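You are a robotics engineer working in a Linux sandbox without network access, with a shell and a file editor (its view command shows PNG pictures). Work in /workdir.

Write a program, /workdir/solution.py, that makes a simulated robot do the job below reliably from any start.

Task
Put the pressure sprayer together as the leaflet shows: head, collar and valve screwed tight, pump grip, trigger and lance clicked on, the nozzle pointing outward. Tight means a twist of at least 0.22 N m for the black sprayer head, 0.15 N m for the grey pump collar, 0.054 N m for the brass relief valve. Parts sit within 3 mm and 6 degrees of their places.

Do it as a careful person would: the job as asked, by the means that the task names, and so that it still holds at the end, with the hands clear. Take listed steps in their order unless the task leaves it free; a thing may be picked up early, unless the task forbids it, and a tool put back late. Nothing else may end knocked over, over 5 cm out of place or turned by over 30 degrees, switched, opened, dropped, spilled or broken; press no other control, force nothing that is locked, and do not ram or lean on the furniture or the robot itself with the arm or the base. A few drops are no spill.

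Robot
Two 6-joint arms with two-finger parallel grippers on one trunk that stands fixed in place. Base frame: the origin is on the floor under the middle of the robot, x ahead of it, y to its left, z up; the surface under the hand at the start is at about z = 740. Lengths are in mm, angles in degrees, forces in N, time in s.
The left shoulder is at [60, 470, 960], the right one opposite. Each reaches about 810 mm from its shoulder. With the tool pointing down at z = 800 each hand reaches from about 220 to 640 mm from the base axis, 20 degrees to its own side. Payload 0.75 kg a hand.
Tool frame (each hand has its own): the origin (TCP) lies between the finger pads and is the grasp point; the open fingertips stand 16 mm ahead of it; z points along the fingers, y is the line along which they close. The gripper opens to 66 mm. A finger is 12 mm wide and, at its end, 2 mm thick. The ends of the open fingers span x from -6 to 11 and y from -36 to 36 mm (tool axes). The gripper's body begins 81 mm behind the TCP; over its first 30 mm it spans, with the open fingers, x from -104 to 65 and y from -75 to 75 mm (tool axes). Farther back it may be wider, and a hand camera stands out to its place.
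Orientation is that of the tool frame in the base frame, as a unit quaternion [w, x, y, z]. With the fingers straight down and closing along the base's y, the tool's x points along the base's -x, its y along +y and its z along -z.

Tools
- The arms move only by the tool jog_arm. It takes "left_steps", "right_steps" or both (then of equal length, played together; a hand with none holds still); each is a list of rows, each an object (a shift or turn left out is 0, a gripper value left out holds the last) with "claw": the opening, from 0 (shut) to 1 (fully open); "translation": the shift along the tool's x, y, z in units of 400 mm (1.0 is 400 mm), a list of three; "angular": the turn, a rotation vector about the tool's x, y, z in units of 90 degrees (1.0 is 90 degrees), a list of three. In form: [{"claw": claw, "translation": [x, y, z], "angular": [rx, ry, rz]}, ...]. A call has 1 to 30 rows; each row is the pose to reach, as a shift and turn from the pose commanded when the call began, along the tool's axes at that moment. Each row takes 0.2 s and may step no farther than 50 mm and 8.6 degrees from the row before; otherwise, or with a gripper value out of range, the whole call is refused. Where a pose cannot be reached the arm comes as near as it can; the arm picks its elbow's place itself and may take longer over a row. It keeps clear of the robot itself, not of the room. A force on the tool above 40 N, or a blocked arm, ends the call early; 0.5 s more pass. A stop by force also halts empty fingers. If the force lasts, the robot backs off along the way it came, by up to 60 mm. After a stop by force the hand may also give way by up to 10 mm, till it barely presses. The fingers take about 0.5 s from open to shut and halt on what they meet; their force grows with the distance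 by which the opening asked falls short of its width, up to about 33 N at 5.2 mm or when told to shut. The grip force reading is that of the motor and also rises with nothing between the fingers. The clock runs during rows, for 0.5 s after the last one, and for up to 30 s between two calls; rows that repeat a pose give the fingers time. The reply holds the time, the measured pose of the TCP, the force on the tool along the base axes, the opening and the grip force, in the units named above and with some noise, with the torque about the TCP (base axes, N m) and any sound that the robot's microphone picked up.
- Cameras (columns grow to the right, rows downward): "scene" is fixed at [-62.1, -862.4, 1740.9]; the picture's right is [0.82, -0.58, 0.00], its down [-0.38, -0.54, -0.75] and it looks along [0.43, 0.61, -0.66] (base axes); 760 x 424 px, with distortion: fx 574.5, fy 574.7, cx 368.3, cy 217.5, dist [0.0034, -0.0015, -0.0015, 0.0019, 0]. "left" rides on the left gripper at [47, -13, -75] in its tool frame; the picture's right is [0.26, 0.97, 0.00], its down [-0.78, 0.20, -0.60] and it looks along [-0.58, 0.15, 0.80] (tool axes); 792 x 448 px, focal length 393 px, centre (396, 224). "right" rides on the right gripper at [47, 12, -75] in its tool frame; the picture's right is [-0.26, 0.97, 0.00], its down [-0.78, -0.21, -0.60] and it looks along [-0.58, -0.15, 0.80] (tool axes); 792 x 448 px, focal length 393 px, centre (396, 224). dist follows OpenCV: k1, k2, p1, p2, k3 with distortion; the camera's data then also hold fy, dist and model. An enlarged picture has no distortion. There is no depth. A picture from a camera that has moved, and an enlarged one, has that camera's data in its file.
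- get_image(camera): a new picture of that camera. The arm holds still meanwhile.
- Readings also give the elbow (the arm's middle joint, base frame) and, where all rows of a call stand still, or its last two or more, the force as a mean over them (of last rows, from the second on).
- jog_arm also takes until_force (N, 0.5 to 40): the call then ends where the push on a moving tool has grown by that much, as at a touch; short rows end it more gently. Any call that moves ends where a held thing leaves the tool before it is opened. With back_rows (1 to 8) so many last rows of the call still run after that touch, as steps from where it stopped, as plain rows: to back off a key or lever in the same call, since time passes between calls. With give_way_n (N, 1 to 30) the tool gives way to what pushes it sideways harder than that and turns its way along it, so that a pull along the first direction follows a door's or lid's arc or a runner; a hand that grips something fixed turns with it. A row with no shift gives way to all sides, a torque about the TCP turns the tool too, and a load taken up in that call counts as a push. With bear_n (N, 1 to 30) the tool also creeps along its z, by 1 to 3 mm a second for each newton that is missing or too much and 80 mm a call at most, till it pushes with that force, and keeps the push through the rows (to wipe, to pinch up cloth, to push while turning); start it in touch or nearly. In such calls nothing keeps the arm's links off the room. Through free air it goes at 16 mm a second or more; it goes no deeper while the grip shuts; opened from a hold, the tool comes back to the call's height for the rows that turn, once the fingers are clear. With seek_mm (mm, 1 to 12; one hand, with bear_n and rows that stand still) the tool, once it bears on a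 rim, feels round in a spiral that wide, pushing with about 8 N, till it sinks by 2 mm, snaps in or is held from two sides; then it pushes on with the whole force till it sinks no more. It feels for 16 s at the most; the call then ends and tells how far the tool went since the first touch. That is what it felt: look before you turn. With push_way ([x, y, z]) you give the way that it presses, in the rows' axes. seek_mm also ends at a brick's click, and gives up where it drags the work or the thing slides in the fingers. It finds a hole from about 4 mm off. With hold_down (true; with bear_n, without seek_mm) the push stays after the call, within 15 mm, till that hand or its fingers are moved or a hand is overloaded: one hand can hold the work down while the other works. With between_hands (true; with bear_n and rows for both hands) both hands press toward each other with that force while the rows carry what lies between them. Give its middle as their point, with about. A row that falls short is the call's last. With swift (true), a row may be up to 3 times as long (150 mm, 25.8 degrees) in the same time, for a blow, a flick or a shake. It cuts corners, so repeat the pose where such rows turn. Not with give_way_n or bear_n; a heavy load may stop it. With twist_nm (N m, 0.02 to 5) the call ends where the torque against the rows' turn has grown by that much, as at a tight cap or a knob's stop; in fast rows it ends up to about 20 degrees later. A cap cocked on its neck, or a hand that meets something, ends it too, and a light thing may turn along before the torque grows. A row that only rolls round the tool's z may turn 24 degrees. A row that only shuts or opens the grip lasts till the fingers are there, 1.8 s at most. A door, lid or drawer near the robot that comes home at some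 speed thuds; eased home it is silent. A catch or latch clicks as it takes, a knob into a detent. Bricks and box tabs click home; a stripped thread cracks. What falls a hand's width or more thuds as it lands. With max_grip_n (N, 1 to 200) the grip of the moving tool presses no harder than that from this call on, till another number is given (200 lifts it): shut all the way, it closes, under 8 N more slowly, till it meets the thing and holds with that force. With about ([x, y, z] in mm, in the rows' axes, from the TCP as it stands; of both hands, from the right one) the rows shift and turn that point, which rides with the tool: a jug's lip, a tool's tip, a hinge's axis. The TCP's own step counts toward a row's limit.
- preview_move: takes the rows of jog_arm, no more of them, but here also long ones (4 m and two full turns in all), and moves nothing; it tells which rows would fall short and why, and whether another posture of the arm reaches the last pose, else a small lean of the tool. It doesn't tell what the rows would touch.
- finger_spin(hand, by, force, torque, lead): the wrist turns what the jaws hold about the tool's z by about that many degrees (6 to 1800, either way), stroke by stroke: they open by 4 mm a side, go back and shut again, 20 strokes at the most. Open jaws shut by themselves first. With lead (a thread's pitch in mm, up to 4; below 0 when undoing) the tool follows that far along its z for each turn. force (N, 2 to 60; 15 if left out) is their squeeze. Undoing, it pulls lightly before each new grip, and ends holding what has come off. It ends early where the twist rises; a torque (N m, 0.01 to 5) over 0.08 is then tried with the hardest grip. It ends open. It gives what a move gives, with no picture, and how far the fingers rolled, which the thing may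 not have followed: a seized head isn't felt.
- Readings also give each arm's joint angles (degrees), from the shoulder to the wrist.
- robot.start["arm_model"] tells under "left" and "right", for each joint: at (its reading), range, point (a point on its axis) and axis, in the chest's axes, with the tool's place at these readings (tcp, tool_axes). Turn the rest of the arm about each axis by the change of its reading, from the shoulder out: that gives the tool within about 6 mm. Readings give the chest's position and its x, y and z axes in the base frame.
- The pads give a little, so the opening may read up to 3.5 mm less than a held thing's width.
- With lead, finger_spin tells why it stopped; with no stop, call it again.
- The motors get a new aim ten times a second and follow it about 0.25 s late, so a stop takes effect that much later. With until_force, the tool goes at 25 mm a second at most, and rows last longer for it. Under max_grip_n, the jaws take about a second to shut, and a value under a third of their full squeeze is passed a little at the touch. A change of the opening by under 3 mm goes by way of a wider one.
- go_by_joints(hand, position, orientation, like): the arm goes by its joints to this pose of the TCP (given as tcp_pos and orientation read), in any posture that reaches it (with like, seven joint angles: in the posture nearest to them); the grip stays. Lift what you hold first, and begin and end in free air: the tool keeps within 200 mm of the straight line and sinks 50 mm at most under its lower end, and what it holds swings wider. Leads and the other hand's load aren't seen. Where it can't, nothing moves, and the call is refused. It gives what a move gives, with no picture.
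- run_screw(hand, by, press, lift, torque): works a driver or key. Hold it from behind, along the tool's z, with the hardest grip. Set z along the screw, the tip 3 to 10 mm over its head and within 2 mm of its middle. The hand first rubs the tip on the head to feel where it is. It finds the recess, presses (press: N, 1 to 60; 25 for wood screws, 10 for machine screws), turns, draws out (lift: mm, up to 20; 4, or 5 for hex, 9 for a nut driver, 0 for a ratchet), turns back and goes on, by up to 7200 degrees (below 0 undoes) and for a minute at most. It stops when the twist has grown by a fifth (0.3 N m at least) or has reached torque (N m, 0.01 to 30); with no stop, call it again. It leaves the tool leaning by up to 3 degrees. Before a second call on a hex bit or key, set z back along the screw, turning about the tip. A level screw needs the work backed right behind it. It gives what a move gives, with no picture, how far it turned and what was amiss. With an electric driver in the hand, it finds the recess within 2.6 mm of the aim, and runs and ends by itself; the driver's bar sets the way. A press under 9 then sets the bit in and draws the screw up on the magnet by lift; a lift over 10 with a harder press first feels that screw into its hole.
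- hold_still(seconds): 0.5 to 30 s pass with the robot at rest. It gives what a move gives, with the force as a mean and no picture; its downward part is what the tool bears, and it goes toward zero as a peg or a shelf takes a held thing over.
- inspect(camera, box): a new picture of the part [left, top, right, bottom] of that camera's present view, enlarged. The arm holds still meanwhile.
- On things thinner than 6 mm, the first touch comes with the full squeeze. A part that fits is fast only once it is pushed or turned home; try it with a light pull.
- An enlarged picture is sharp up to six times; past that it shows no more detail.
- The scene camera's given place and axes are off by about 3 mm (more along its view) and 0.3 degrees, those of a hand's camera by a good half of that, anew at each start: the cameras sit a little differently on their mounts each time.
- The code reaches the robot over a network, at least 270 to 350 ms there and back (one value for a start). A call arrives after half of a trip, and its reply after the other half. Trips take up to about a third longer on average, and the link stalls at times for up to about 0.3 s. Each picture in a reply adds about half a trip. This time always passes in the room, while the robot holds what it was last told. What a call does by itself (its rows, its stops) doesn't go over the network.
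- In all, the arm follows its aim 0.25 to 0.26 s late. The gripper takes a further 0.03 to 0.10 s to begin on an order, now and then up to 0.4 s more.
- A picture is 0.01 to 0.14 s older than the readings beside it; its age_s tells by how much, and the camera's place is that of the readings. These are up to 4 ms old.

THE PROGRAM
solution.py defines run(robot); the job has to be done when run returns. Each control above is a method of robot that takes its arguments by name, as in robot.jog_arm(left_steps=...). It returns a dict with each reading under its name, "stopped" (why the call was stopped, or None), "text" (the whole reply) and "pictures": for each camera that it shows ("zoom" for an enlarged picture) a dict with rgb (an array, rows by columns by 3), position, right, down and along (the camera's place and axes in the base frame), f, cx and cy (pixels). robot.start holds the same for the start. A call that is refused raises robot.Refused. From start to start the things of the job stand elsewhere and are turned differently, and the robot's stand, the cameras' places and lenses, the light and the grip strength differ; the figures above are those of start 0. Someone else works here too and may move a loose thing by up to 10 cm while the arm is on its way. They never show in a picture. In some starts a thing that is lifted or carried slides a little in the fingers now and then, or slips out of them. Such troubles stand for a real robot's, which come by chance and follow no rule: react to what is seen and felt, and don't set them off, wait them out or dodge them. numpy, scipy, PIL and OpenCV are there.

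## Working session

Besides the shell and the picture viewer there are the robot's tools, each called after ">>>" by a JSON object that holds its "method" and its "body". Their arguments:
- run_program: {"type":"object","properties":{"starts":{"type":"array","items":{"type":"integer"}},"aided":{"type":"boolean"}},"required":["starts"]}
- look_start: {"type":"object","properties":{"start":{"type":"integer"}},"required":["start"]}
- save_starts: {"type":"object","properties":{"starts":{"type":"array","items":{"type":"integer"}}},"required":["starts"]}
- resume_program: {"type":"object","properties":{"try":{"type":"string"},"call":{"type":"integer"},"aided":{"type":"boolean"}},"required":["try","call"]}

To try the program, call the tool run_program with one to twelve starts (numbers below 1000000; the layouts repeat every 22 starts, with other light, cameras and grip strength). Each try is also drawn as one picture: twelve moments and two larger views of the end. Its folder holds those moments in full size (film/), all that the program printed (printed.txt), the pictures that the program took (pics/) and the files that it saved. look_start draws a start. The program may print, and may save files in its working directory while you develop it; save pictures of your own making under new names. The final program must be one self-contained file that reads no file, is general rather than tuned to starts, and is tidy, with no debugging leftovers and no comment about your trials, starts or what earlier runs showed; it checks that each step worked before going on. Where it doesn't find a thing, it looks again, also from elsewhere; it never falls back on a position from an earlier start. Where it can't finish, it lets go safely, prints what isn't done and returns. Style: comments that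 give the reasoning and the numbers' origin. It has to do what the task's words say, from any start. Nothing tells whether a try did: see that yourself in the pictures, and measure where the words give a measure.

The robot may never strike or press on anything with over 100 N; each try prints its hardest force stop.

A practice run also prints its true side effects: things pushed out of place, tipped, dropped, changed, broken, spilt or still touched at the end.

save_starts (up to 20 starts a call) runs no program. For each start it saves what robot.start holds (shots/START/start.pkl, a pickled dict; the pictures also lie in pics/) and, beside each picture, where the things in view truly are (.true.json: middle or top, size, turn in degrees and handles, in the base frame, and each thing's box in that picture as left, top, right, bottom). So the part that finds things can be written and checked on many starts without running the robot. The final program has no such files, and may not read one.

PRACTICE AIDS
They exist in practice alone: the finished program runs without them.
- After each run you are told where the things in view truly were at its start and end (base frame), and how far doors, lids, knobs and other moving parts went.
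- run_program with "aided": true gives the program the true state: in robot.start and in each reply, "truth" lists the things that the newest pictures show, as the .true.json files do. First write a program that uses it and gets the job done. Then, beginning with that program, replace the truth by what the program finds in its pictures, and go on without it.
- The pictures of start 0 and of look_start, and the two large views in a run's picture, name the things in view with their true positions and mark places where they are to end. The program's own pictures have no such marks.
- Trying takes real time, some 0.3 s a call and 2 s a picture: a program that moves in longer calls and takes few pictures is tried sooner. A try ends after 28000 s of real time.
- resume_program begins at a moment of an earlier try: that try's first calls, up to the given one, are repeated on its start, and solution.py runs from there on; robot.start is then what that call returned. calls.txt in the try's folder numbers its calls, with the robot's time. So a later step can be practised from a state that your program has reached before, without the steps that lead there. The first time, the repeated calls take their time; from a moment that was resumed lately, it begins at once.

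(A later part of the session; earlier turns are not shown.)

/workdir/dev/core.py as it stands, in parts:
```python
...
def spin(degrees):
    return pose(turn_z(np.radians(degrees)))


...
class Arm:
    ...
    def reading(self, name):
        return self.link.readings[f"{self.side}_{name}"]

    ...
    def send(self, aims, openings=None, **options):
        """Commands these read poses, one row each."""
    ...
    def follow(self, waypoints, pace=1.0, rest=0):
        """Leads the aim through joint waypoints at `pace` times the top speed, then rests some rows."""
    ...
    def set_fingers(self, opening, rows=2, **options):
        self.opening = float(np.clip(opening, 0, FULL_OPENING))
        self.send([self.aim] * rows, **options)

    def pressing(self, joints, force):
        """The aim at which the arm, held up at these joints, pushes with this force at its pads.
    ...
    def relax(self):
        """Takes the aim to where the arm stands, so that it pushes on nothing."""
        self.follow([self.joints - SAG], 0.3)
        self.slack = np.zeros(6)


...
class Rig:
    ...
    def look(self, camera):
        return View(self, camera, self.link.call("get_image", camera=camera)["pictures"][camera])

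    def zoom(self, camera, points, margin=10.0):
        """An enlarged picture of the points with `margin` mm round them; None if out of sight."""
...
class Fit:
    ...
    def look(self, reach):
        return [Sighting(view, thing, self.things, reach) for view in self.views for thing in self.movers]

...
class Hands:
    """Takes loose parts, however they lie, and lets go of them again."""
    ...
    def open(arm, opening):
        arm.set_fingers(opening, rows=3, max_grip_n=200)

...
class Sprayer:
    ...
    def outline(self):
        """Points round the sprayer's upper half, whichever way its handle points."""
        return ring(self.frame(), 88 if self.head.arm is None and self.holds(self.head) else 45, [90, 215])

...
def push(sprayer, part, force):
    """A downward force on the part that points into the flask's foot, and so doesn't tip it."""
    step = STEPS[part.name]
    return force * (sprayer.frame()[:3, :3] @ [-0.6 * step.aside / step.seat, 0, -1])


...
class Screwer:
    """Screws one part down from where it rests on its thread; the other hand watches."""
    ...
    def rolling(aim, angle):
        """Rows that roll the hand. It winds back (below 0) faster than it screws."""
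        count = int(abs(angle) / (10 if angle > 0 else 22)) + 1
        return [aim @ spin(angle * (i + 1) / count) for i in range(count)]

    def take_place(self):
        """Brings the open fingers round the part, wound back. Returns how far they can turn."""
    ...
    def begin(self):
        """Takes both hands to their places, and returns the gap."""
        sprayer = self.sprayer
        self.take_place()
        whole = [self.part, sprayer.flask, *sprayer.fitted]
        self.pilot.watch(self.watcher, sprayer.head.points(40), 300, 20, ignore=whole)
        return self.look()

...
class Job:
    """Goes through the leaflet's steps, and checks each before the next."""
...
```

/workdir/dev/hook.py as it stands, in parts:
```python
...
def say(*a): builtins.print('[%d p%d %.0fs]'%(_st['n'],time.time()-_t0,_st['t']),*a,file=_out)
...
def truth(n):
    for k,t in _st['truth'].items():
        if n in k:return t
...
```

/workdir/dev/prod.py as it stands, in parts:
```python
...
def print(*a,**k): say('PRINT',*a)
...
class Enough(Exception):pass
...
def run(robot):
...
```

```bash
cd /workdir && r=$(ls -d runs/042*); grep -E " X |CRASH|Error" $r/out.txt | cut -d']' -f2
```

```text
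 X cmd -1 M -0.12 -0.12 rel 0 flask 0 head 0
 X cmd -2 M -0.14 -0.14 rel 0 flask 0 head 0
 X cmd -3 M -0.18 -0.18 rel 0 flask 0 head 0
 X cmd -4 M -0.20 -0.20 rel 0 flask 0 head 0
 X cmd -5 M -0.16 -0.16 rel 0 flask 0 head 0
 X cmd -6 M -0.19 -0.19 rel 0 flask 0 head 0
 X cmd -7 M -0.36 -0.36 rel 0 flask 0 head 0
 X cmd -8 M -0.42 -0.42 rel 0 flask 0 head 0
 X cmd -9 M -0.40 -0.40 rel -1 flask 0 head -1
 X cmd -10 M -0.52 -0.52 rel -2 flask 0 head -2
 X cmd -11 M -0.50 -0.50 rel -1 flask -1 head -2
 X cmd -12 M -0.40 -0.40 rel -3 flask -1 head -4
 X cmd -13 M -0.37 -0.37 rel -4 flask -1 head -5
 X cmd -14 M -0.28 -0.28 rel -5 flask -1 head -6
 X cmd -15 M -0.24 -0.24 rel -6 flask -1 head -7
 X cmd -16 M -0.17 -0.17 rel -7 flask -1 head -8
 X cmd -15 M 0.18 0.18 rel -7 flask -1 head -8
 X cmd -14 M 0.15 0.15 rel -6 flask -1 head -7
 X cmd -13 M 0.22 0.22 rel -5 flask -1 head -6
 X cmd -12 M 0.33 0.33 rel -4 flask -1 head -5
 X cmd -11 M 0.35 0.35 rel -4 flask 0 head -4
 X cmd -10 M 0.37 0.37 rel -3 flask 0 head -3
 X cmd -9 M 0.50 0.50 rel -2 flask 0 head -2
 X cmd -8 M 0.52 0.52 rel -2 flask 0 head -2
 X cmd -7 M 0.45 0.45 rel -1 flask 1 head 0
 X cmd -6 M 0.51 0.51 rel -1 flask 1 head 0
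 X cmd -5 M 0.49 0.49 rel -1 flask 3 head 2
 X cmd -4 M 0.48 0.48 rel 0 flask 3 head 3
 X cmd -3 M 0.47 0.47 rel 0 flask 4 head 4
 X cmd -2 M 0.56 0.56 rel -1 flask 5 head 4
 X cmd -1 M 0.49 0.49 rel 0 flask 6 head 6
 X cmd 0 M 0.53 0.53 rel 0 flask 6 head 6
 X cmd 1 M 0.43 0.43 rel 1 flask 7 head 8
 X cmd 2 M 0.49 0.49 rel 1 flask 8 head 9
 X cmd 3 M 0.45 0.45 rel 0 flask 9 head 9
 X cmd 4 M 0.44 0.44 rel 0 flask 10 head 10
 X cmd 5 M 0.41 0.41 rel 0 flask 11 head 11
 X cmd 6 M 0.40 0.40 rel 0 flask 12 head 12
 X cmd 7 M 0.44 0.44 rel 0 flask 13 head 13
 X cmd 8 M 0.44 0.44 rel 1 flask 13 head 14
```

```bash
cd /workdir; cat > dev/x_ramp2.py <<'EOF'

RESUME=('040_start129','trigger');SHOTS=False
def _exp(job,part,**k):
    p=job.world.parts['valve'];s=Screwer(job,p);s.hemmed=False;s.begin();arm=s.arm;r0=None
    def rel():
        job.rig.zoom(s.watcher.side,job.sprayer.outline());return (truth('valve')['yaw']-truth('head')['yaw']),truth('head')['yaw']
    for cycle in range(6):
        s.take_place();arm.send(s.rolling(arm.aim,26))
        arm.relax();arm.set_fingers(0,max_grip_n=200)
        arm.follow([arm.pressing(arm.joints,push(job.sprayer,p,8))],0.15,rest=1)
        r0=r0 or rel();tot=0;step=-2
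        while tot<14:
            arm.send([arm.aim@spin(step)]);tot+=step;m=arm.reading('moment')[2];r=[(a-b+180)%360-180 for a,b in zip(r0,rel())]
            say('X %d %d %d %.2f %d %d'%(cycle,step,tot,m,*r))
            if tot<=-26 or r[0]<=-20:step=2
        arm.relax();Hands.open(arm,s.opening);s.look()
    raise Enough()
Job.do=_exp
def _run(robot):Job(robot).run()
EOF
./build dev/prod.py dev/x_ramp2.py; grep "CHECKPOINT trigger" runs/040_start129/out.txt
```

```text
[1435 p2755 2165s] CHECKPOINT trigger call 1435
```

>>> {"method": "resume_program", "body": {"try": "040_start129", "call": 1435, "aided": true}}

```text
start 129: the program ran to its end; ended at 2578 s after 491 calls; force stops 0; side effects: none; picture: runs/043_start129/film.png
truly, at the start (base frame, mm): teal sprayer flask middle [368.0, -190.0, 820.0], turned -41.0 degrees; white strainer tube middle [408.0, 93.0, 797.0], turned -144.0 degrees; red neck seal middle [474.0, 184.0, 759.0], turned -90.0 degrees; brass pump barrel middle [665.0, 41.0, 808.0], turned -53.0 degrees; piston rod middle [473.0, -176.0, 820.0], turned -90.0 degrees; black sprayer head middle [614.0, 234.0, 780.0], turned -119.0 degrees; grey pump collar middle [393.0, -79.0, 755.0], turned 170.0 degrees; yellow pump grip middle [647.0, -240.0, 764.0], turned 153.0 degrees; brass relief valve middle [601.0, -135.0, 761.0], turned -177.0 degrees; red thumb trigger middle [439.0, -384.0, 760.0], turned 90.0 degrees; brass spray lance middle [583.0, -371.0, 789.0], turned -90.0 degrees; sprayer kit board middle [563.0, -46.0, 776.0], turned -90.0 degrees
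truly, at the end (base frame, mm): teal sprayer flask middle [350.0, -60.0, 815.0], turned 135.0 degrees; white strainer tube middle [350.0, -60.0, 853.0], turned -139.0 degrees; red neck seal middle [349.0, -60.0, 895.0], turned 85.0 degrees; brass pump barrel middle [350.0, -59.0, 882.0], turned 0.0 degrees; piston rod middle [350.0, -60.0, 898.0], turned 58.0 degrees; black sprayer head middle [342.0, -76.0, 907.0], turned 62.0 degrees; grey pump collar middle [350.0, -60.0, 937.0], turned 9.0 degrees; yellow pump grip middle [350.0, -60.0, 970.0], turned 143.0 degrees; brass relief valve middle [331.0, -95.0, 925.0], turned -143.0 degrees; red thumb trigger middle [439.0, -384.0, 760.0], turned 90.0 degrees; brass spray lance middle [583.0, -371.0, 789.0], turned -90.0 degrees; sprayer kit board middle [564.0, -46.0, 776.0], turned -90.0 degrees
```

```bash
cd /workdir && r=$(ls -d runs/043*); grep -E "CRASH|Error|!!" $r/out.txt | head; grep " X " $r/out.txt | sed 's/.* X //' > /tmp/x.txt; python3 -c "
import numpy as np
D=np.loadtxt('/tmp/x.txt')
for c in range(6):
    d=D[D[:,0]==c];print(c,'rel',d[:,4].astype(int).tolist(),'head',d[[0,-1],5] if len(d) else '')
for lo in range(-24,14,3):
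    o=[]
    for s in (-2,2):
        m=D[(D[:,1]==s)&(D[:,4]>=lo)&(D[:,4]<lo+3),3];o.append('%6.3f (%2d)'%(m.mean() if len(m) else 0,len(m)))
    print(lo,lo+2,*o)
"
```

```text
0 rel [-1, -1, -3, -4, -5, -6, -7, -7, -7, -7, -7, -7, -7, -6, -5, -4, -2, -1, 0, 1, 1, 1, 1, 1, 1, 1, 1, 1, 1, 0, 0, 1, 1] head [0. 2.]
1 rel [0, 0, 0, 0, 0, 0, 0, 0, 0, 0, -1, -1, -1, 0, -1, 0, 1, 0, 0, 1, 1, 1, 1, 1, 1, 1, 1, 1, 1, 1, 1, 1, 1] head [2. 3.]
2 rel [0, -2, -2, -3, -3, -3, -3, -3, -3, -3, -3, -3, -3, -3, 0, 1, 1, 1, 1, 0, 0, 0, 0, 0, 0, 1, 1, 1, 1, 1, 1, 0, 1] head [1. 4.]
3 rel [-1, -2, -3, -4, -4, -4, -4, -4, -4, -4, -4, -4, -4, -3, -2, 0, 1, 1, 0, 0, 0, 1, 1, 1, 1, 1, 1, 1, 1, 0, 1, 0, 0] head [1. 4.]
4 rel [0, -1, -2, -2, -1, -1, -1, -1, -1, -1, -1, -1, -2, -2, 0, 1, 1, 1, 1, 1, 1, 1, 1, 1, 1, 1, 1, 1, 0, 1, 1, 1, 0] head [0. 4.]
5 rel [0, -1, -3, -4, -6, -7, -9, -11, -12, -14, -16, -18, -20, -20, -20, -20, -18, -17, -16, -14, -13, -11, -10, -8, -8, -7, -6, -6, -7, -6, -5, -3, -2] head [0. 4.]
-24 -22  0.000 ( 0)  0.000 ( 0)
-21 -19 -0.190 ( 1)  0.087 ( 3)
-18 -16 -0.200 ( 2)  0.137 ( 3)
-15 -13 -0.160 ( 1)  0.145 ( 2)
-12 -10 -0.205 ( 2)  0.160 ( 2)
-9 -7 -0.182 ( 9)  0.270 ( 4)
-6 -4 -0.169 (15)  0.217 ( 7)
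-3 -1 -0.187 (35)  0.188 ( 9)
0 2 -0.195 (13)  0.201 (90)
3 5  0.000 ( 0)  0.000 ( 0)
6 8  0.000 ( 0)  0.000 ( 0)
9 11  0.000 ( 0)  0.000 ( 0)
12 14  0.000 ( 0)  0.000 ( 0)
```

```bash
cd /workdir && ls && wc -l src/*.py && cat build
```

```text
__pycache__
build
cache
dev
layouts.txt
pics
py
runs
shots
solution.py
src
start0
v
   152 src/10_geometry.py
   200 src/20_solids.py
   115 src/25_parts.py
   290 src/30_arm.py
   240 src/40_camera.py
   146 src/50_fitting.py
   205 src/55_finding.py
   198 src/60_pilot.py
   138 src/65_grasps.py
   142 src/70_eyes.py
   141 src/75_hands.py
   178 src/80_sprayer.py
   224 src/85_screwing.py
   369 src/90_job.py
  2738 total
#!/bin/bash
# ./build            -> clean solution.py
# ./build dev/x.py   -> solution.py with dev hooks and that script appended
cd /workdir; cat src/*.py > dev/core.py
if [ -n "$1" ]; then cat dev/core.py dev/hook.py "$@" > solution.py; else cp dev/core.py solution.py; fi
python3 -m py_compile solution.py
```

```bash
cd /workdir && cat src/85_screwing.py
```

```text
# --------------------------------------------------------------------------------------
# Screwing
# --------------------------------------------------------------------------------------

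class Thread:
    """A screwed part's lead (mm a turn) and the twist that the task asks for (N m), and how it is turned.

    The hand comes from above, presses with `press` N and rolls by `span` degrees. The pressed
    flask holds about 0.03 N m for each newton and then turns on the table; that makes a clutch,
    set to some twice the twist asked, which keeps the thread from stripping.
    """

    def __init__(self, lead, twist, hold, press, span, lean=0.0):
        self.lead, self.twist, self.hold, self.press, self.span, self.lean = lead, twist, hold, press, span, lean


# The valve stands 21 mm from the pump grip: there the hand leans away, and its strokes are short.
THREADS = {
    "head": Thread(4.0, 0.22, Hold(37, 52, 8), press=14, span=330),
    "collar": Thread(3.0, 0.15, Hold(11, 42.4, 9), press=11, span=330),
    "valve": Thread(1.25, 0.054, Hold(19.5, 15.8, 10), press=8, span=40, lean=11),
}
ROLL_LIMIT = 168.0      # the wrist rolls 175 degrees each way
SEATED = 2.5            # a gap is measured to about 1 mm


def push(sprayer, part, force):
    """A downward force on the part that points into the flask's foot, and so doesn't tip it."""
    step = STEPS[part.name]
    return force * (sprayer.frame()[:3, :3] @ [-0.6 * step.aside / step.seat, 0, -1])


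def screwing_pose(sprayer, part, frame, roll, back):
    """The tool round the part, with the wrist's axis through it. At roll 0 the fingers shut across the handle."""
    thread, towards = THREADS[part.name], heading(sprayer.head.pose[:3, 0])
    return (shift(*carry(frame, UP * thread.hold.height)) @ pose(tool_axes(towards, 90 - thread.lean, roll))
            @ shift(z=-thread.hold.depth - back))


def best_screwing(sprayer, part, arms):
    """The least strain with which the part can be screwed as the sprayer stands, and the arm and roll for it."""
    seat = sprayer.place(part, STEPS[part.name].seat)
    ways = []
    for arm, roll in itertools.product(arms, (0, 180)):
        ends = screwing_pose(sprayer, part, seat, roll - 20, 40), screwing_pose(sprayer, part, seat, roll + 20, 0)
        ways.append((sum(min(9, strain(arm, end)) for end in ends), arm, roll))
    return min(ways, key=lambda way: way[0])


class Screwer:
    """Screws one part down from where it rests on its thread; the other hand watches."""

    def __init__(self, job, part):
        self.pilot, self.eyes, self.sprayer = job.pilot, job.eyes, job.sprayer
        self.part, self.thread = part, THREADS[part.name]
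        self.opening = min(FULL_OPENING, self.thread.hold.width * 1.2 + 4.5)
        _, self.arm, self.side = best_screwing(self.sprayer, part, job.rig.arms.values())
        self.watcher = job.rig.other(self.arm)
        # Where the handle or the valve is in the fingers' circle, they rise to wind back.
        self.hemmed = part is self.sprayer.head or job.world.parts["valve"] in self.sprayer.fitted

    def grip_pose(self, roll, back=0.0):
        return screwing_pose(self.sprayer, self.part, self.part.pose, roll, back)

    def first_roll(self):
        """The roll at which a stroke begins, and how far the wrist can turn from there."""
        if self.thread.lean:
            return self.side - self.thread.span / 2, self.thread.span
        wrist = np.degrees(self.arm.solve(self.grip_pose(0))[5] - self.arm.errors[5])
        roll = -ROLL_LIMIT - wrist
        if self.hemmed:
            roll += max(0, (-roll + 15) % 180 - 30)     # within 15 degrees of square to the handle
        return roll, min(self.thread.span, ROLL_LIMIT - wrist - roll)

    @staticmethod
    def rolling(aim, angle):
        """Rows that roll the hand. It winds back (below 0) faster than it screws."""
        count = int(abs(angle) / (10 if angle > 0 else 22)) + 1
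        return [aim @ spin(angle * (i + 1) / count) for i in range(count)]

    def take_place(self):
        """Brings the open fingers round the part, wound back. Returns how far they can turn."""
        arm, (roll, span) = self.arm, self.first_roll()
        target = self.grip_pose(roll)
        joints = arm.joints_for(target, -1)
        if joints is None:
            raise NoWay(f"the {self.part.name} is out of the reach of an upright hand")
        now = inverse(target) @ arm.tool
        if norm(now[:2, 3]) > 8 or abs(now[2, 3]) > 40 or angle_between(now[:3, 2], UP) > 7:
            if not self.pilot.is_clear(arm):
                self.pilot.back_off(arm)
            arm.opening = self.opening
            self.pilot.approach(arm, target, 25)
        elif abs(joints[5] - arm.joints[5]) > 0.1:
            arm.send(self.rolling(arm.aim, np.degrees(joints[5] - arm.joints[5])))
        if norm((arm.tool - target)[:3, 3]) > 12:
            arm.settle(self.grip_pose(roll, 22), spread(3, np.array([2, 2, 6])))
            self.pilot.glide(arm, target)
        if arm.settle(target, spread(np.array([1.5, 1.5, 4]), np.array([1.2, 1.2, 1.6]))) > 5:
            raise Trouble(f"the fingers are held up on their way round the {self.part.name}")
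        return span

    def strokes(self, angle, count=1):
        """Shuts, presses, turns, eases and opens; between strokes the hand winds back."""
        arm, rows = self.arm, []
        arm.relax()
        eased = arm.aim
        pressed = arm.chain(arm.pressing(arm.joints, push(self.sprayer, self.part, self.thread.press)))[2]
        between = [blend(eased, pressed, share) for share in np.linspace(0, 1, int(self.thread.press / 4) + 2)[1:]]
        for stroke in range(count):
            rows += [(aim, self.opening) for aim in self.rolling(eased @ spin(angle), -angle) + [eased] if stroke]
            rows += [(aim, 0) for aim in [eased, *between, *self.rolling(pressed, angle)]]
            rows += [(aim @ spin(angle), 0) for aim in [*between[::-1], eased, eased]]
            rows.append((eased @ spin(angle), self.opening))
        arm.send(*zip(*rows), max_grip_n=200)
        self.turned(angle * count)

    def turned(self, angle):
        descent = np.clip(self.gap, 0, self.thread.lead * angle / 360)
        self.part.local = self.part.local @ spin(-angle) @ shift(z=-descent)
        if self.hemmed:
            self.pilot.glide(self.arm, self.arm.tool @ shift(z=-25))

    def mean_twist(self, count, angle):
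        """Turns on in small steps, and averages the readings, which scatter by 0.04 N m."""
        twists = []
        for _ in range(count):
            self.arm.send(self.rolling(self.arm.aim, angle / count))
            twists.append(self.arm.reading("moment")[2])
        return np.mean(twists)

    def tighten(self):
        """One slow stroke. Returns the twist that the part bore, beyond the wrist's own friction."""
        arm, count = self.arm, 4 if self.thread.twist > 0.1 else 10
        friction = self.mean_twist(count // 2, 12)
        arm.send(self.rolling(arm.aim, -12))
        arm.relax()
        arm.set_fingers(0, max_grip_n=200)
        arm.follow([arm.pressing(arm.joints, push(self.sprayer, self.part, self.thread.press))], 0.15, rest=1)
        arm.send(self.rolling(arm.aim, 10))
        twist = self.mean_twist(count, 25) - friction
        arm.relax()
        Hands.open(arm, self.opening)
        self.turned(35)
        return twist

    def look(self):
        """Follows the sprayer, which walks a little with each stroke. Returns the part's height over its seat."""
        sprayer, part, arms = self.sprayer, self.part, [self.arm, self.watcher]
        if part is sprayer.head:
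            if not sprayer.find_head(self.eyes.views(arms, sprayer.outline()), 2.0):
                raise Trouble("the head is no longer seen on its thread")
            sprayer.stand(part.pose[:3, 3])
            return self.gap
        gap, views = self.gap, sprayer.locate(arms)
        part.local = sprayer.place(part, STEPS[part.name].seat + gap)
        if self.thread.lean:
            views = self.eyes.views(arms, carry(part.pose, part.skin), 20)
        doubts = {part: doubt(part, 0.5, [1, 1, 2]), sprayer.head: doubt(sprayer.head, 0, 0.7, 1)}
        if part not in self.eyes.fit(views, doubts) or not sprayer.holds(part):
            raise Trouble(f"the {part.name} is no longer seen on its thread")
        sprayer.align()
        if self.thread.lean:        # the fingers hide the valve's foot, so its height is left to the count of turns
            part.local = shift(z=gap - self.gap) @ part.local
        return self.gap

    @property
    def gap(self):
        return self.sprayer.offset(self.part)[2, 3]

    def begin(self):
        """Takes both hands to their places, and returns the gap."""
        sprayer = self.sprayer
        self.take_place()
        whole = [self.part, sprayer.flask, *sprayer.fitted]
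        self.pilot.watch(self.watcher, sprayer.head.points(40), 300, 20, ignore=whole)
        return self.look()

    def run_down(self, angle):
        """Quick strokes; short ones go four at a time."""
        while angle > 20:
            span = self.take_place()
            count = min(round(angle / span), 4) if self.thread.lean else 1
            self.strokes(min(span, angle + 20), count)
            angle -= span * count
            self.look()

    def run(self):
        """Runs the part down by what its gap calls for and then feels the twist, until that is high enough."""
        thread, name = self.thread, self.part.name
        gap = self.begin()
        angle, twists = 360 * gap / thread.lead, [0.0, 0.0]
        for _ in range(11):
            self.run_down(angle)
            if self.gap > max(SEATED, gap - 0.5 * thread.lead * angle / 360):
                raise Trouble(f"the {name} doesn't go down its thread")
            self.take_place()
            twists.append(self.tighten())
            gap = self.look()
            # One stroke's twist errs by 0.03 N m, so near the mark the mean of three has to clear it.
            if twists[-1] > thread.twist + 0.15 or np.mean(twists[-3:]) > 1.4 * thread.twist:
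                break
            angle = 40 if twists[-1] > thread.twist else max(100, 360 * gap / thread.lead)
        else:
            raise Trouble(f"the {name} doesn't get tight")
        self.pilot.back_off(self.arm)
        if thread.lean and not self.sprayer.look_at(self.part, [self.watcher, self.arm]):
            raise Trouble(f"the {name} is no longer seen on its thread")

    def turn_sprayer(self, angle):
        """Turns the whole sprayer by this tight part, in the direction that tightens it."""
        wanted = self.sprayer.heading - angle
        self.begin()
        for _ in range(4):
            angle = (self.sprayer.heading - wanted + 20) % 360 - 20
            if angle < 8:
                break
            angle = min(angle + 3, self.take_place())
            self.strokes(angle)
            self.sprayer.turn(-angle)
            self.look()
        self.pilot.back_off(self.arm)
```

```bash
cd /workdir && cat src/90_job.py
```

```text
# --------------------------------------------------------------------------------------
# The job
# --------------------------------------------------------------------------------------

ATTEMPTS = 6        # for each part


class Job:
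    """Goes through the leaflet's steps, and checks each before the next."""

    def __init__(self, robot):
        self.rig, self.world = Rig(robot), World()
        self.pilot = Pilot(self.rig, self.world)
        self.eyes = Eyes(self.rig, self.world, self.pilot)
        self.hands = Hands(self.rig, self.world, self.pilot, self.eyes)
        self.sprayer = Sprayer(self.world, self.eyes)
        self.yaw = 0.0          # how the part in hand is to arrive turned about its axis
        self.clicked = set()    # the parts whose catches were heard to take
        self.doubted = set()    # those of them that may have popped since

    def run(self):
        self.eyes.survey()
        for part in self.world.parts.values():
            self.do(part)
        if self.rig.link.pops:      # some catch let go during a later step, so each is pressed once more
            self.doubted = set(self.clicked)
            for part in [part for part in self.sprayer.fitted if part in self.doubted]:
                self.sprayer.fitted.remove(part)
                self.do(part, first_attempt=1)

    def do(self, part, first_attempt=0):
        for attempt in range(first_attempt, ATTEMPTS):
            try:
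                if attempt:
                    self.recover(part, regrasp=attempt % 2 == 0)
                return self.stand_flask() if part is self.sprayer.flask else self.fit_on(part)
            except Trouble as trouble:
                print(f"{part.name}: {trouble}")
        raise Lost(f"the {part.name} would not go on in {ATTEMPTS} attempts")

    def spot_cost(self, spots):
        """How badly these spots suit the work. Only before the board does an upright hand reach over the sprayer."""
        world, sprayer = self.world, self.sprayer
        near, far = np.sort([norm((spots - arm.shoulder)[:, :2]) for arm in self.rig.arms.values()], axis=0)
        return ((np.maximum(0, near - 490) / 25) ** 2 + np.maximum(0, far - 560) / 30
                + abs(world.off_board(spots) - 80) / 60
                + np.clip(spots[:, 1], 0, 40) / 50      # the right hand has the higher work
                + np.maximum(0, 90 - TRUNK.distance(spots)) / 10
                + (np.maximum(0, 160 - world.clearance(spots, [sprayer.flask, *sprayer.fitted])) / 45) ** 3)

    def best_spot(self):
        strip = itertools.product((-240, -255, -270), range(-300, 301, 10), [-BOARD_THICKNESS])
        spots = carry(self.world.board.local, list(strip))
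        return spots[self.spot_cost(spots).argmin()]

    def stand_flask(self):
        """Sets the flask on the table where the work is best done."""
        flask, place = self.sprayer.flask, shift(*self.best_spot())
        goals = [shift(z=30) @ place, place]
        if not flask.arm:
            self.yaw = self.hands.take(flask, goals).yaw
            self.hands.lift(flask.arm)
        arm = flask.arm
        self.eyes.look_in_hand(arm)
        self.choose_yaw(arm, goals)
        self.hands.put(arm, place @ spin(self.yaw))
        self.pilot.watch(self.rig.other(arm), ring(place, 30, [20, 80, 140]), 300, ignore=[flask])
        self.sprayer.locate([self.rig.other(arm), arm])

    def keep_in_reach(self):
        """Brings the flask back if someone has moved it to a bad spot."""
        sprayer = self.sprayer
        now, best = self.spot_cost(np.array([sprayer.frame()[:3, 3], self.best_spot()]))
        if now > best + 3.5 and not sprayer.holds(sprayer.head):
            with sprayer.as_one():
                self.do(sprayer.flask)
            if sprayer.fitted and not self.is_on_sprayer(sprayer.fitted[-1]):
                raise Lost(f"the {sprayer.fitted.pop().name} is no longer in the flask")

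    def fit_on(self, part):
        sprayer = self.sprayer
        if part.arm or not sprayer.holds(part) or not (part.name in ("seal", *THREADS) or self.is_home(part)):
            if not part.arm and not sprayer.holds(part):
                self.keep_in_reach()
            self.check(part, self.bring(part))
        if part.name == "seal":
            self.check(part, self.line_up(part))
        elif part.name in THREADS:
            Screwer(self, part).run()
        if not self.is_home(part):
            raise Trouble(f"the {part.name} is not home")
        sprayer.add(part)

    def check(self, part, arm):
        if not self.sprayer.look_at(part, [self.rig.other(arm), arm]):
            raise Trouble(f"the {part.name} is not seen in its place")

    def is_home(self, part):
        """The task allows 3 mm and 6 degrees; a little is kept for the error of measuring."""
        if STEPS[part.name].clicks and part not in self.clicked - self.doubted:
            return False
        offset = self.sprayer.offset(part)
        if part.name == "lance":        # its nozzle has to point outward too
            return norm(offset[:3, 3]) < 2.8 and np.degrees(norm(turn_vector(offset[:3, :3]))) < 4.5
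        top = UP * part.skin[:, 2].max()        # the foot of a tube is out of sight
        return norm(carry(offset, top) - top) < 2.8 and angle_between(offset[:3, 2], UP) < 4.5

    def bring(self, part):
        """Takes the part, finds its way in, lowers or clicks it and lets go. Returns the arm."""
        step, sprayer = STEPS[part.name], self.sprayer
        inside = sprayer.holds(part)
        if step.aside and not part.arm and not inside:
            self.face(part)
        goals = self.goals(part)
        self.rig.link.latched = inside and part in self.clicked
        if not part.arm and inside:
            self.yaw = heading(sprayer.offset(part)[:3, 0]) * (part.name != "lance")
            self.hands.take(part, [goals[-1] @ spin(self.yaw)], any_yaw=False)
        elif not part.arm:
            self.yaw = self.hands.take(part, goals, any_yaw=part.name != "lance").yaw
            self.hands.lift(part.arm)
        arm = part.arm
        if not inside:
            self.hold_over(arm, goals)
            for height, base in step.mouths:
                (self.hook if part.name == "seal" else self.enter)(arm, height, self.world.parts[base])
        if step.clicks:
            self.click(arm)
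            return arm
        if part.name != "seal":
            self.lower(arm, step.rest)
            if not sprayer.holds(part):
                raise Trouble(f"the {part.name} has left its way in")
        self.hands.release(arm)
        return arm

    def goals(self, part):
        """The part's poses high over its place, and where it is let go."""
        step = STEPS[part.name]
        return [self.sprayer.place(part, height) for height in (step.mouths[0][0] + 35, step.seat + step.rest)]

    def face(self, part):
        """Turns the sprayer if the part's hole is hard to reach as it stands, or would be after a small turn."""
        @functools.cache
        def cost(angle):
            self.sprayer.turn(-angle)
            plans = plan_grasps(self.pilot, part, self.goals(part), part.turned)
            screwing = best_screwing(self.sprayer, part, self.rig.arms.values())[0] if part.name in THREADS else 0
            self.sprayer.turn(angle)
            return min(9, plans[0].cost + screwing) if plans else 9

        def cost_round(angle):
            return np.mean([cost((angle + by) % 360) for by in (-20, 0, 0, 20)])

        if cost_round(0) > 1.8:
            best = min(range(0, 340, 20), key=lambda angle: cost_round(angle) + angle / 1000)
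            if cost_round(best) < cost_round(0) - 0.6:
                Screwer(self, self.world.parts["collar"]).turn_sprayer(best)

    def choose_yaw(self, arm, goals):
        """Keeps the planned yaw if the part, as it now sits in the fingers, can arrive so; else the nearest."""
        part, grasp = arm.load, arriving(arm.load, inverse(arm.load.local))
        room = self.pilot.gauge(arm, (arm.width, arm.width + 8), [part], alone=True)
        for change in sorted(range(-180, 180, 10), key=abs) if part.name != "lance" else [0]:
            joints = [arm.joints_for(goal @ spin(self.yaw + change) @ grasp, 0.5) for goal in goals]
            if all(each is not None for each in joints) and room(joints[-1]) > -2.5:
                self.yaw += change
                return
        raise NoWay(f"the {part.name} can't be brought to its place as it is held")

    def tool_for(self, arm, height, base=None):
        """The tool's pose that has the held part at this height over its seat."""
        return self.sprayer.place(arm.load, height, base) @ spin(self.yaw) @ arriving(arm.load, inverse(arm.load.local))

    def height(self, arm, base=None):
        return arm.load.pose[2, 3] - self.sprayer.frame(base)[2, 3]

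    def hold_over(self, arm, goals):
        """Carries the part over its place, has the other hand look from the side, and measures both."""
        part, watcher = arm.load, self.rig.other(arm)
        mouth = STEPS[part.name].mouths[0][0]
        self.eyes.look_in_hand(arm)
        self.choose_yaw(arm, goals)
        self.pilot.travel(arm, self.tool_for(arm, mouth + 35))
        self.watch_mouth(arm, mouth)
        self.sprayer.locate([watcher, arm])
        self.eyes.look_in_hand(arm, [watcher])

    def watch_mouth(self, arm, height, anew=False):
        """The watching hand looks across the holding hand's line of sight; if `anew`, also across its own last."""
        watcher, mouth = self.rig.other(arm), self.sprayer.place(arm.load, height)
        unlike = [unit((mouth - each.camera_at(each.joints))[:3, 3]) for each in [arm] + [watcher] * anew]
        foot = arm.load.skin[arm.load.skin[:, 2] < 1]
        self.pilot.watch(watcher, ring(mouth, norm(foot).max() + 4, [2, 10, 20]), 220, 20, unlike, [arm.load])

    def measure(self, arm, height, base, sides=1):
        """Fits the held part and those that it is to meet in the same pictures, so that the arms' errors drop out.

        One picture tells the distance to some 3 mm only. So the watching hand looks from a second
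        place if fewer than `sides` cameras see both parts.
        """
        part, watcher = arm.load, self.rig.other(arm)
        points = np.vstack([carry(part.pose, part.skin[part.skin[:, 2] < 80]),
                            ring(self.sprayer.place(part, height, base), 25, [-20])])
        views = self.eyes.views([arm, watcher], points)
        if sum(len(Sighting(view, base, self.world.things, 1.2).points) > 25 for view in views) < sides:
            self.watch_mouth(arm, height, anew=True)
            views += self.eyes.views([watcher], points)
        bases = [self.world.parts[name] for mouth, name in STEPS[part.name].mouths if mouth <= height]
        doubts = {each: doubt(each, 1.5 if each.name == "rod" else 0, [1.5, 1.5, 1], 1.5) for each in bases}
        if part not in self.eyes.fit(views, {part: doubt(part, 2, 1.5), **doubts}):
            self.eyes.look_in_hand(arm, [watcher])
        if base is self.sprayer.anchor:
            self.sprayer.align()

    def enter(self, arm, mouth, base):
        """Centres the part just over a mouth and sinks it; if it lands on the rim, lifts it and tries again."""
        part, step = arm.load, STEPS[arm.load.name]
        for attempt in range(6):
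            if attempt:
                arm.relax()
                self.pilot.glide(arm, self.tool_for(arm, mouth + 8, base))      # friction takes up to 4 mm of a lift
            elif abs(self.height(arm, base) - mouth - 3) > 3:
                self.pilot.glide(arm, self.tool_for(arm, mouth + 5, base))
            self.measure(arm, mouth, base, sides=3 if attempt else 2)
            arm.settle(self.tool_for(arm, mouth + 2, base), spread(1.8, np.array([step.play, step.play, 1.8])),
                       part.local[:3, 3], tries=25)
            goal = mouth - step.depth
            for _ in range(int((self.height(arm, base) - goal + 3) / 2.5) + 1):
                arm.sink(2.5)
                if self.height(arm, base) < goal or arm.touching:
                    break
            self.measure(arm, mouth, base)
            aside = norm((part.pose - self.sprayer.place(part, mouth, base))[:2, 3])
            if self.height(arm, base) < goal + 1 and aside < 3:
                return
        raise Trouble(f"the {part.name} keeps landing on the {base.name}")

    def hook(self, arm, mouth, strainer):
        """A finger is inside the seal, so it can't be lowered flat. Its far side is dipped over the
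        strainer's collar and drawn up to it; let go, the near side falls into place."""
        seal = arm.load
        for beyond, rise, play in ((3, 9, 2.0), (2.5, 0, 1.2), (0.6, 0, 0.9)):
            self.measure(arm, mouth, strainer)
            away = (self.sprayer.frame() @ spin(self.yaw))[:3, :3] @ far_side(inverse(seal.local))
            fingertip = carry(arriving(seal, inverse(seal.local)), (PAD_X, 0, 16))[2]
            height = mouth + rise + max(-1, 2 - fingertip)      # the fingertip stays 2 mm over the collar
            target = shift(*away * beyond) @ self.tool_for(arm, height, strainer)
            self.pilot.glide(arm, target)
            arm.settle(target, spread(3, play * np.array([1, 1, 1.4])), seal.local[:3, 3], tries=12)

    def line_up(self, seal):
        """The neck, the strainer's flange and the seal are equally wide. Fingers that shut on all three, once each
        way, bring them into line, and a seal that hangs on the collar drops. Returns the arm."""
        def pinch(roll):
            axes = tool_axes(heading(seal.pose[:3, 2]) + 90, 90, roll)      # at roll 0, along the seal's slope
            return pose(axes, carry(self.sprayer.frame(), UP * (STEPS["seal"].seat - 2))) @ shift(-PAD_X, 0, -10)

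        ways = [(arm, rolls) for arm in self.rig.arms.values() for rolls in itertools.product((0, 180), (90, 270))]
        arm, rolls = min(ways, key=lambda way: sum(strain(way[0], pinch(roll)) for roll in way[1])
                         + norm((way[0].tool - seal.pose)[:3, 3]) / 200)
        arm.opening = FULL_OPENING
        self.pilot.approach(arm, pinch(rolls[0]), 30)
        self.pilot.watch(self.rig.other(arm), ring(seal.pose, 25, [0, 10]), 220, 20, ignore=[seal])
        for roll, pace in zip(rolls, (0.3, 1.0)):
            self.pilot.glide(arm, pinch(roll), pace)
            if arm.settle(pinch(roll), spread(3, np.array([1.5, 1.5, 2]))) > 5:
                raise Trouble("the fingers are held up on their way round the seal")
            arm.set_fingers(48)
            arm.set_fingers(0, max_grip_n=15)
            Hands.open(arm, FULL_OPENING)
        self.pilot.back_off(arm)
        return arm

    def lower(self, arm, above_seat):
        """Leads the part down its axis until it is there or stops."""
        goal = STEPS[arm.load.name].seat + above_seat
        for _ in range(8):
            before = self.height(arm)
            if before < goal + 1.5:
                break
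            self.pilot.glide(arm, self.tool_for(arm, max(before - 25, goal)), pace=0.2)
            if before - self.height(arm) < 0.3 * min(25, before - goal):
                break

    def click(self, arm):
        """Presses harder and harder until the catch is heard (at about 7 N), and lets go.

        It snaps a millimetre short of home and pops out again if eased there. So one harder push
        follows, and a light one lasts while the fingers open.
        """
        part, link = arm.load, self.rig.link
        self.lower(arm, 2)
        joints, pops = arm.joints, link.pops
        for force in (5, 9, 13, 17, 21, 25):
            snapped = link.latched
            arm.follow([arm.pressing(joints, push(self.sprayer, part, force))], 0.15, rest=2)
            if snapped and force > 9:
                break
        arm.follow([arm.pressing(arm.joints, push(self.sprayer, part, 4))], 0.15, rest=1)
        self.hands.release(arm, relax=False)
        (self.clicked.add if link.latched else self.clicked.discard)(part)
        self.doubted.discard(part)
        link.pops = pops

    def recover(self, part, regrasp):
        """After trouble: frees the hands and finds out where the part is."""
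        sprayer = self.sprayer
        self.rig.link.call("hold_still", seconds=1.5)       # what fell comes to rest
        for arm in self.rig.arms.values():
            arm.relax()
            if arm.load and arm.width < 1.0:
                part.local, part.arm, arm.load = part.pose, None, None
            if not arm.load:
                Hands.open(arm, max(arm.opening, arm.width + 9))
                if not self.pilot.is_clear(arm):
                    self.pilot.back_off(arm)
            elif part is not sprayer.flask and sprayer.holds(part):
                self.hands.release(arm)
            elif self.pilot.gauge(arm, alone=True)(arm.joints) < 15:
                self.hands.lift(arm)
            arm.go(arm.joints - SAG)
        if part.arm and part is not sprayer.flask:
            self.pilot.watch(self.rig.other(part.arm), sprayer.outline(), 330, ignore=[sprayer.flask, *sprayer.fitted])
            sprayer.locate([self.rig.other(part.arm), part.arm])
        if part.arm and regrasp:
            self.hands.put_aside(part.arm)
        elif not part.arm and not (self.is_on_sprayer(part) or part.local is not None and self.eyes.confirm(part)):
            self.eyes.seek(part, None if part.local is None else part.centre)

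    def is_on_sprayer(self, part):
        """If the part was last known up on the sprayer, both hands look for it there."""
        sprayer, (left, right) = self.sprayer, self.rig.arms.values()
        if part is sprayer.flask or part.local is None or part.centre[2] < TABLE_Z + 100:
            return False
        mouth = sprayer.place(part, STEPS[part.name].mouths[-1][0])
        self.pilot.watch(left, ring(mouth, 20, [0, 15]), 260, ignore=[part])
        self.pilot.watch(right, ring(mouth, 20, [0, 15]), 260, unlike=[unit((mouth - left.tool)[:3, 3])], ignore=[part])
        sprayer.locate([left, right])
        return sprayer.look_at(part, [left, right])

    def finish(self):
        """Lets go safely and takes the hands clear."""
        for arm in self.rig.arms.values():
            with contextlib.suppress(Trouble):
                arm.relax()
                if arm.load and arm.load is not self.sprayer.flask and self.sprayer.holds(arm.load):
                    self.hands.release(arm)
                elif arm.load:
                    self.hands.lift(arm)
                    self.hands.put_aside(arm)
                elif self.world.board.local is not None and not self.pilot.is_clear(arm):
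                    Hands.open(arm, max(arm.opening, arm.width + 9))
                    self.pilot.back_off(arm)
        for arm in self.rig.arms.values():
            with contextlib.suppress(Trouble):
                if self.world.board.local is not None:
                    self.pilot.park(arm)


def run(robot):
    job = Job(robot)
    try:
        job.run()
        print("The sprayer is put together.")
    except Exception as reason:     # whatever it was, the hands must not be left holding a part
        missing = [name for name in STEPS if job.world.parts[name] not in job.sprayer.fitted]
        print(f"Stopped, because {reason}. Not done: {', '.join(missing)}.")
    job.finish()
```

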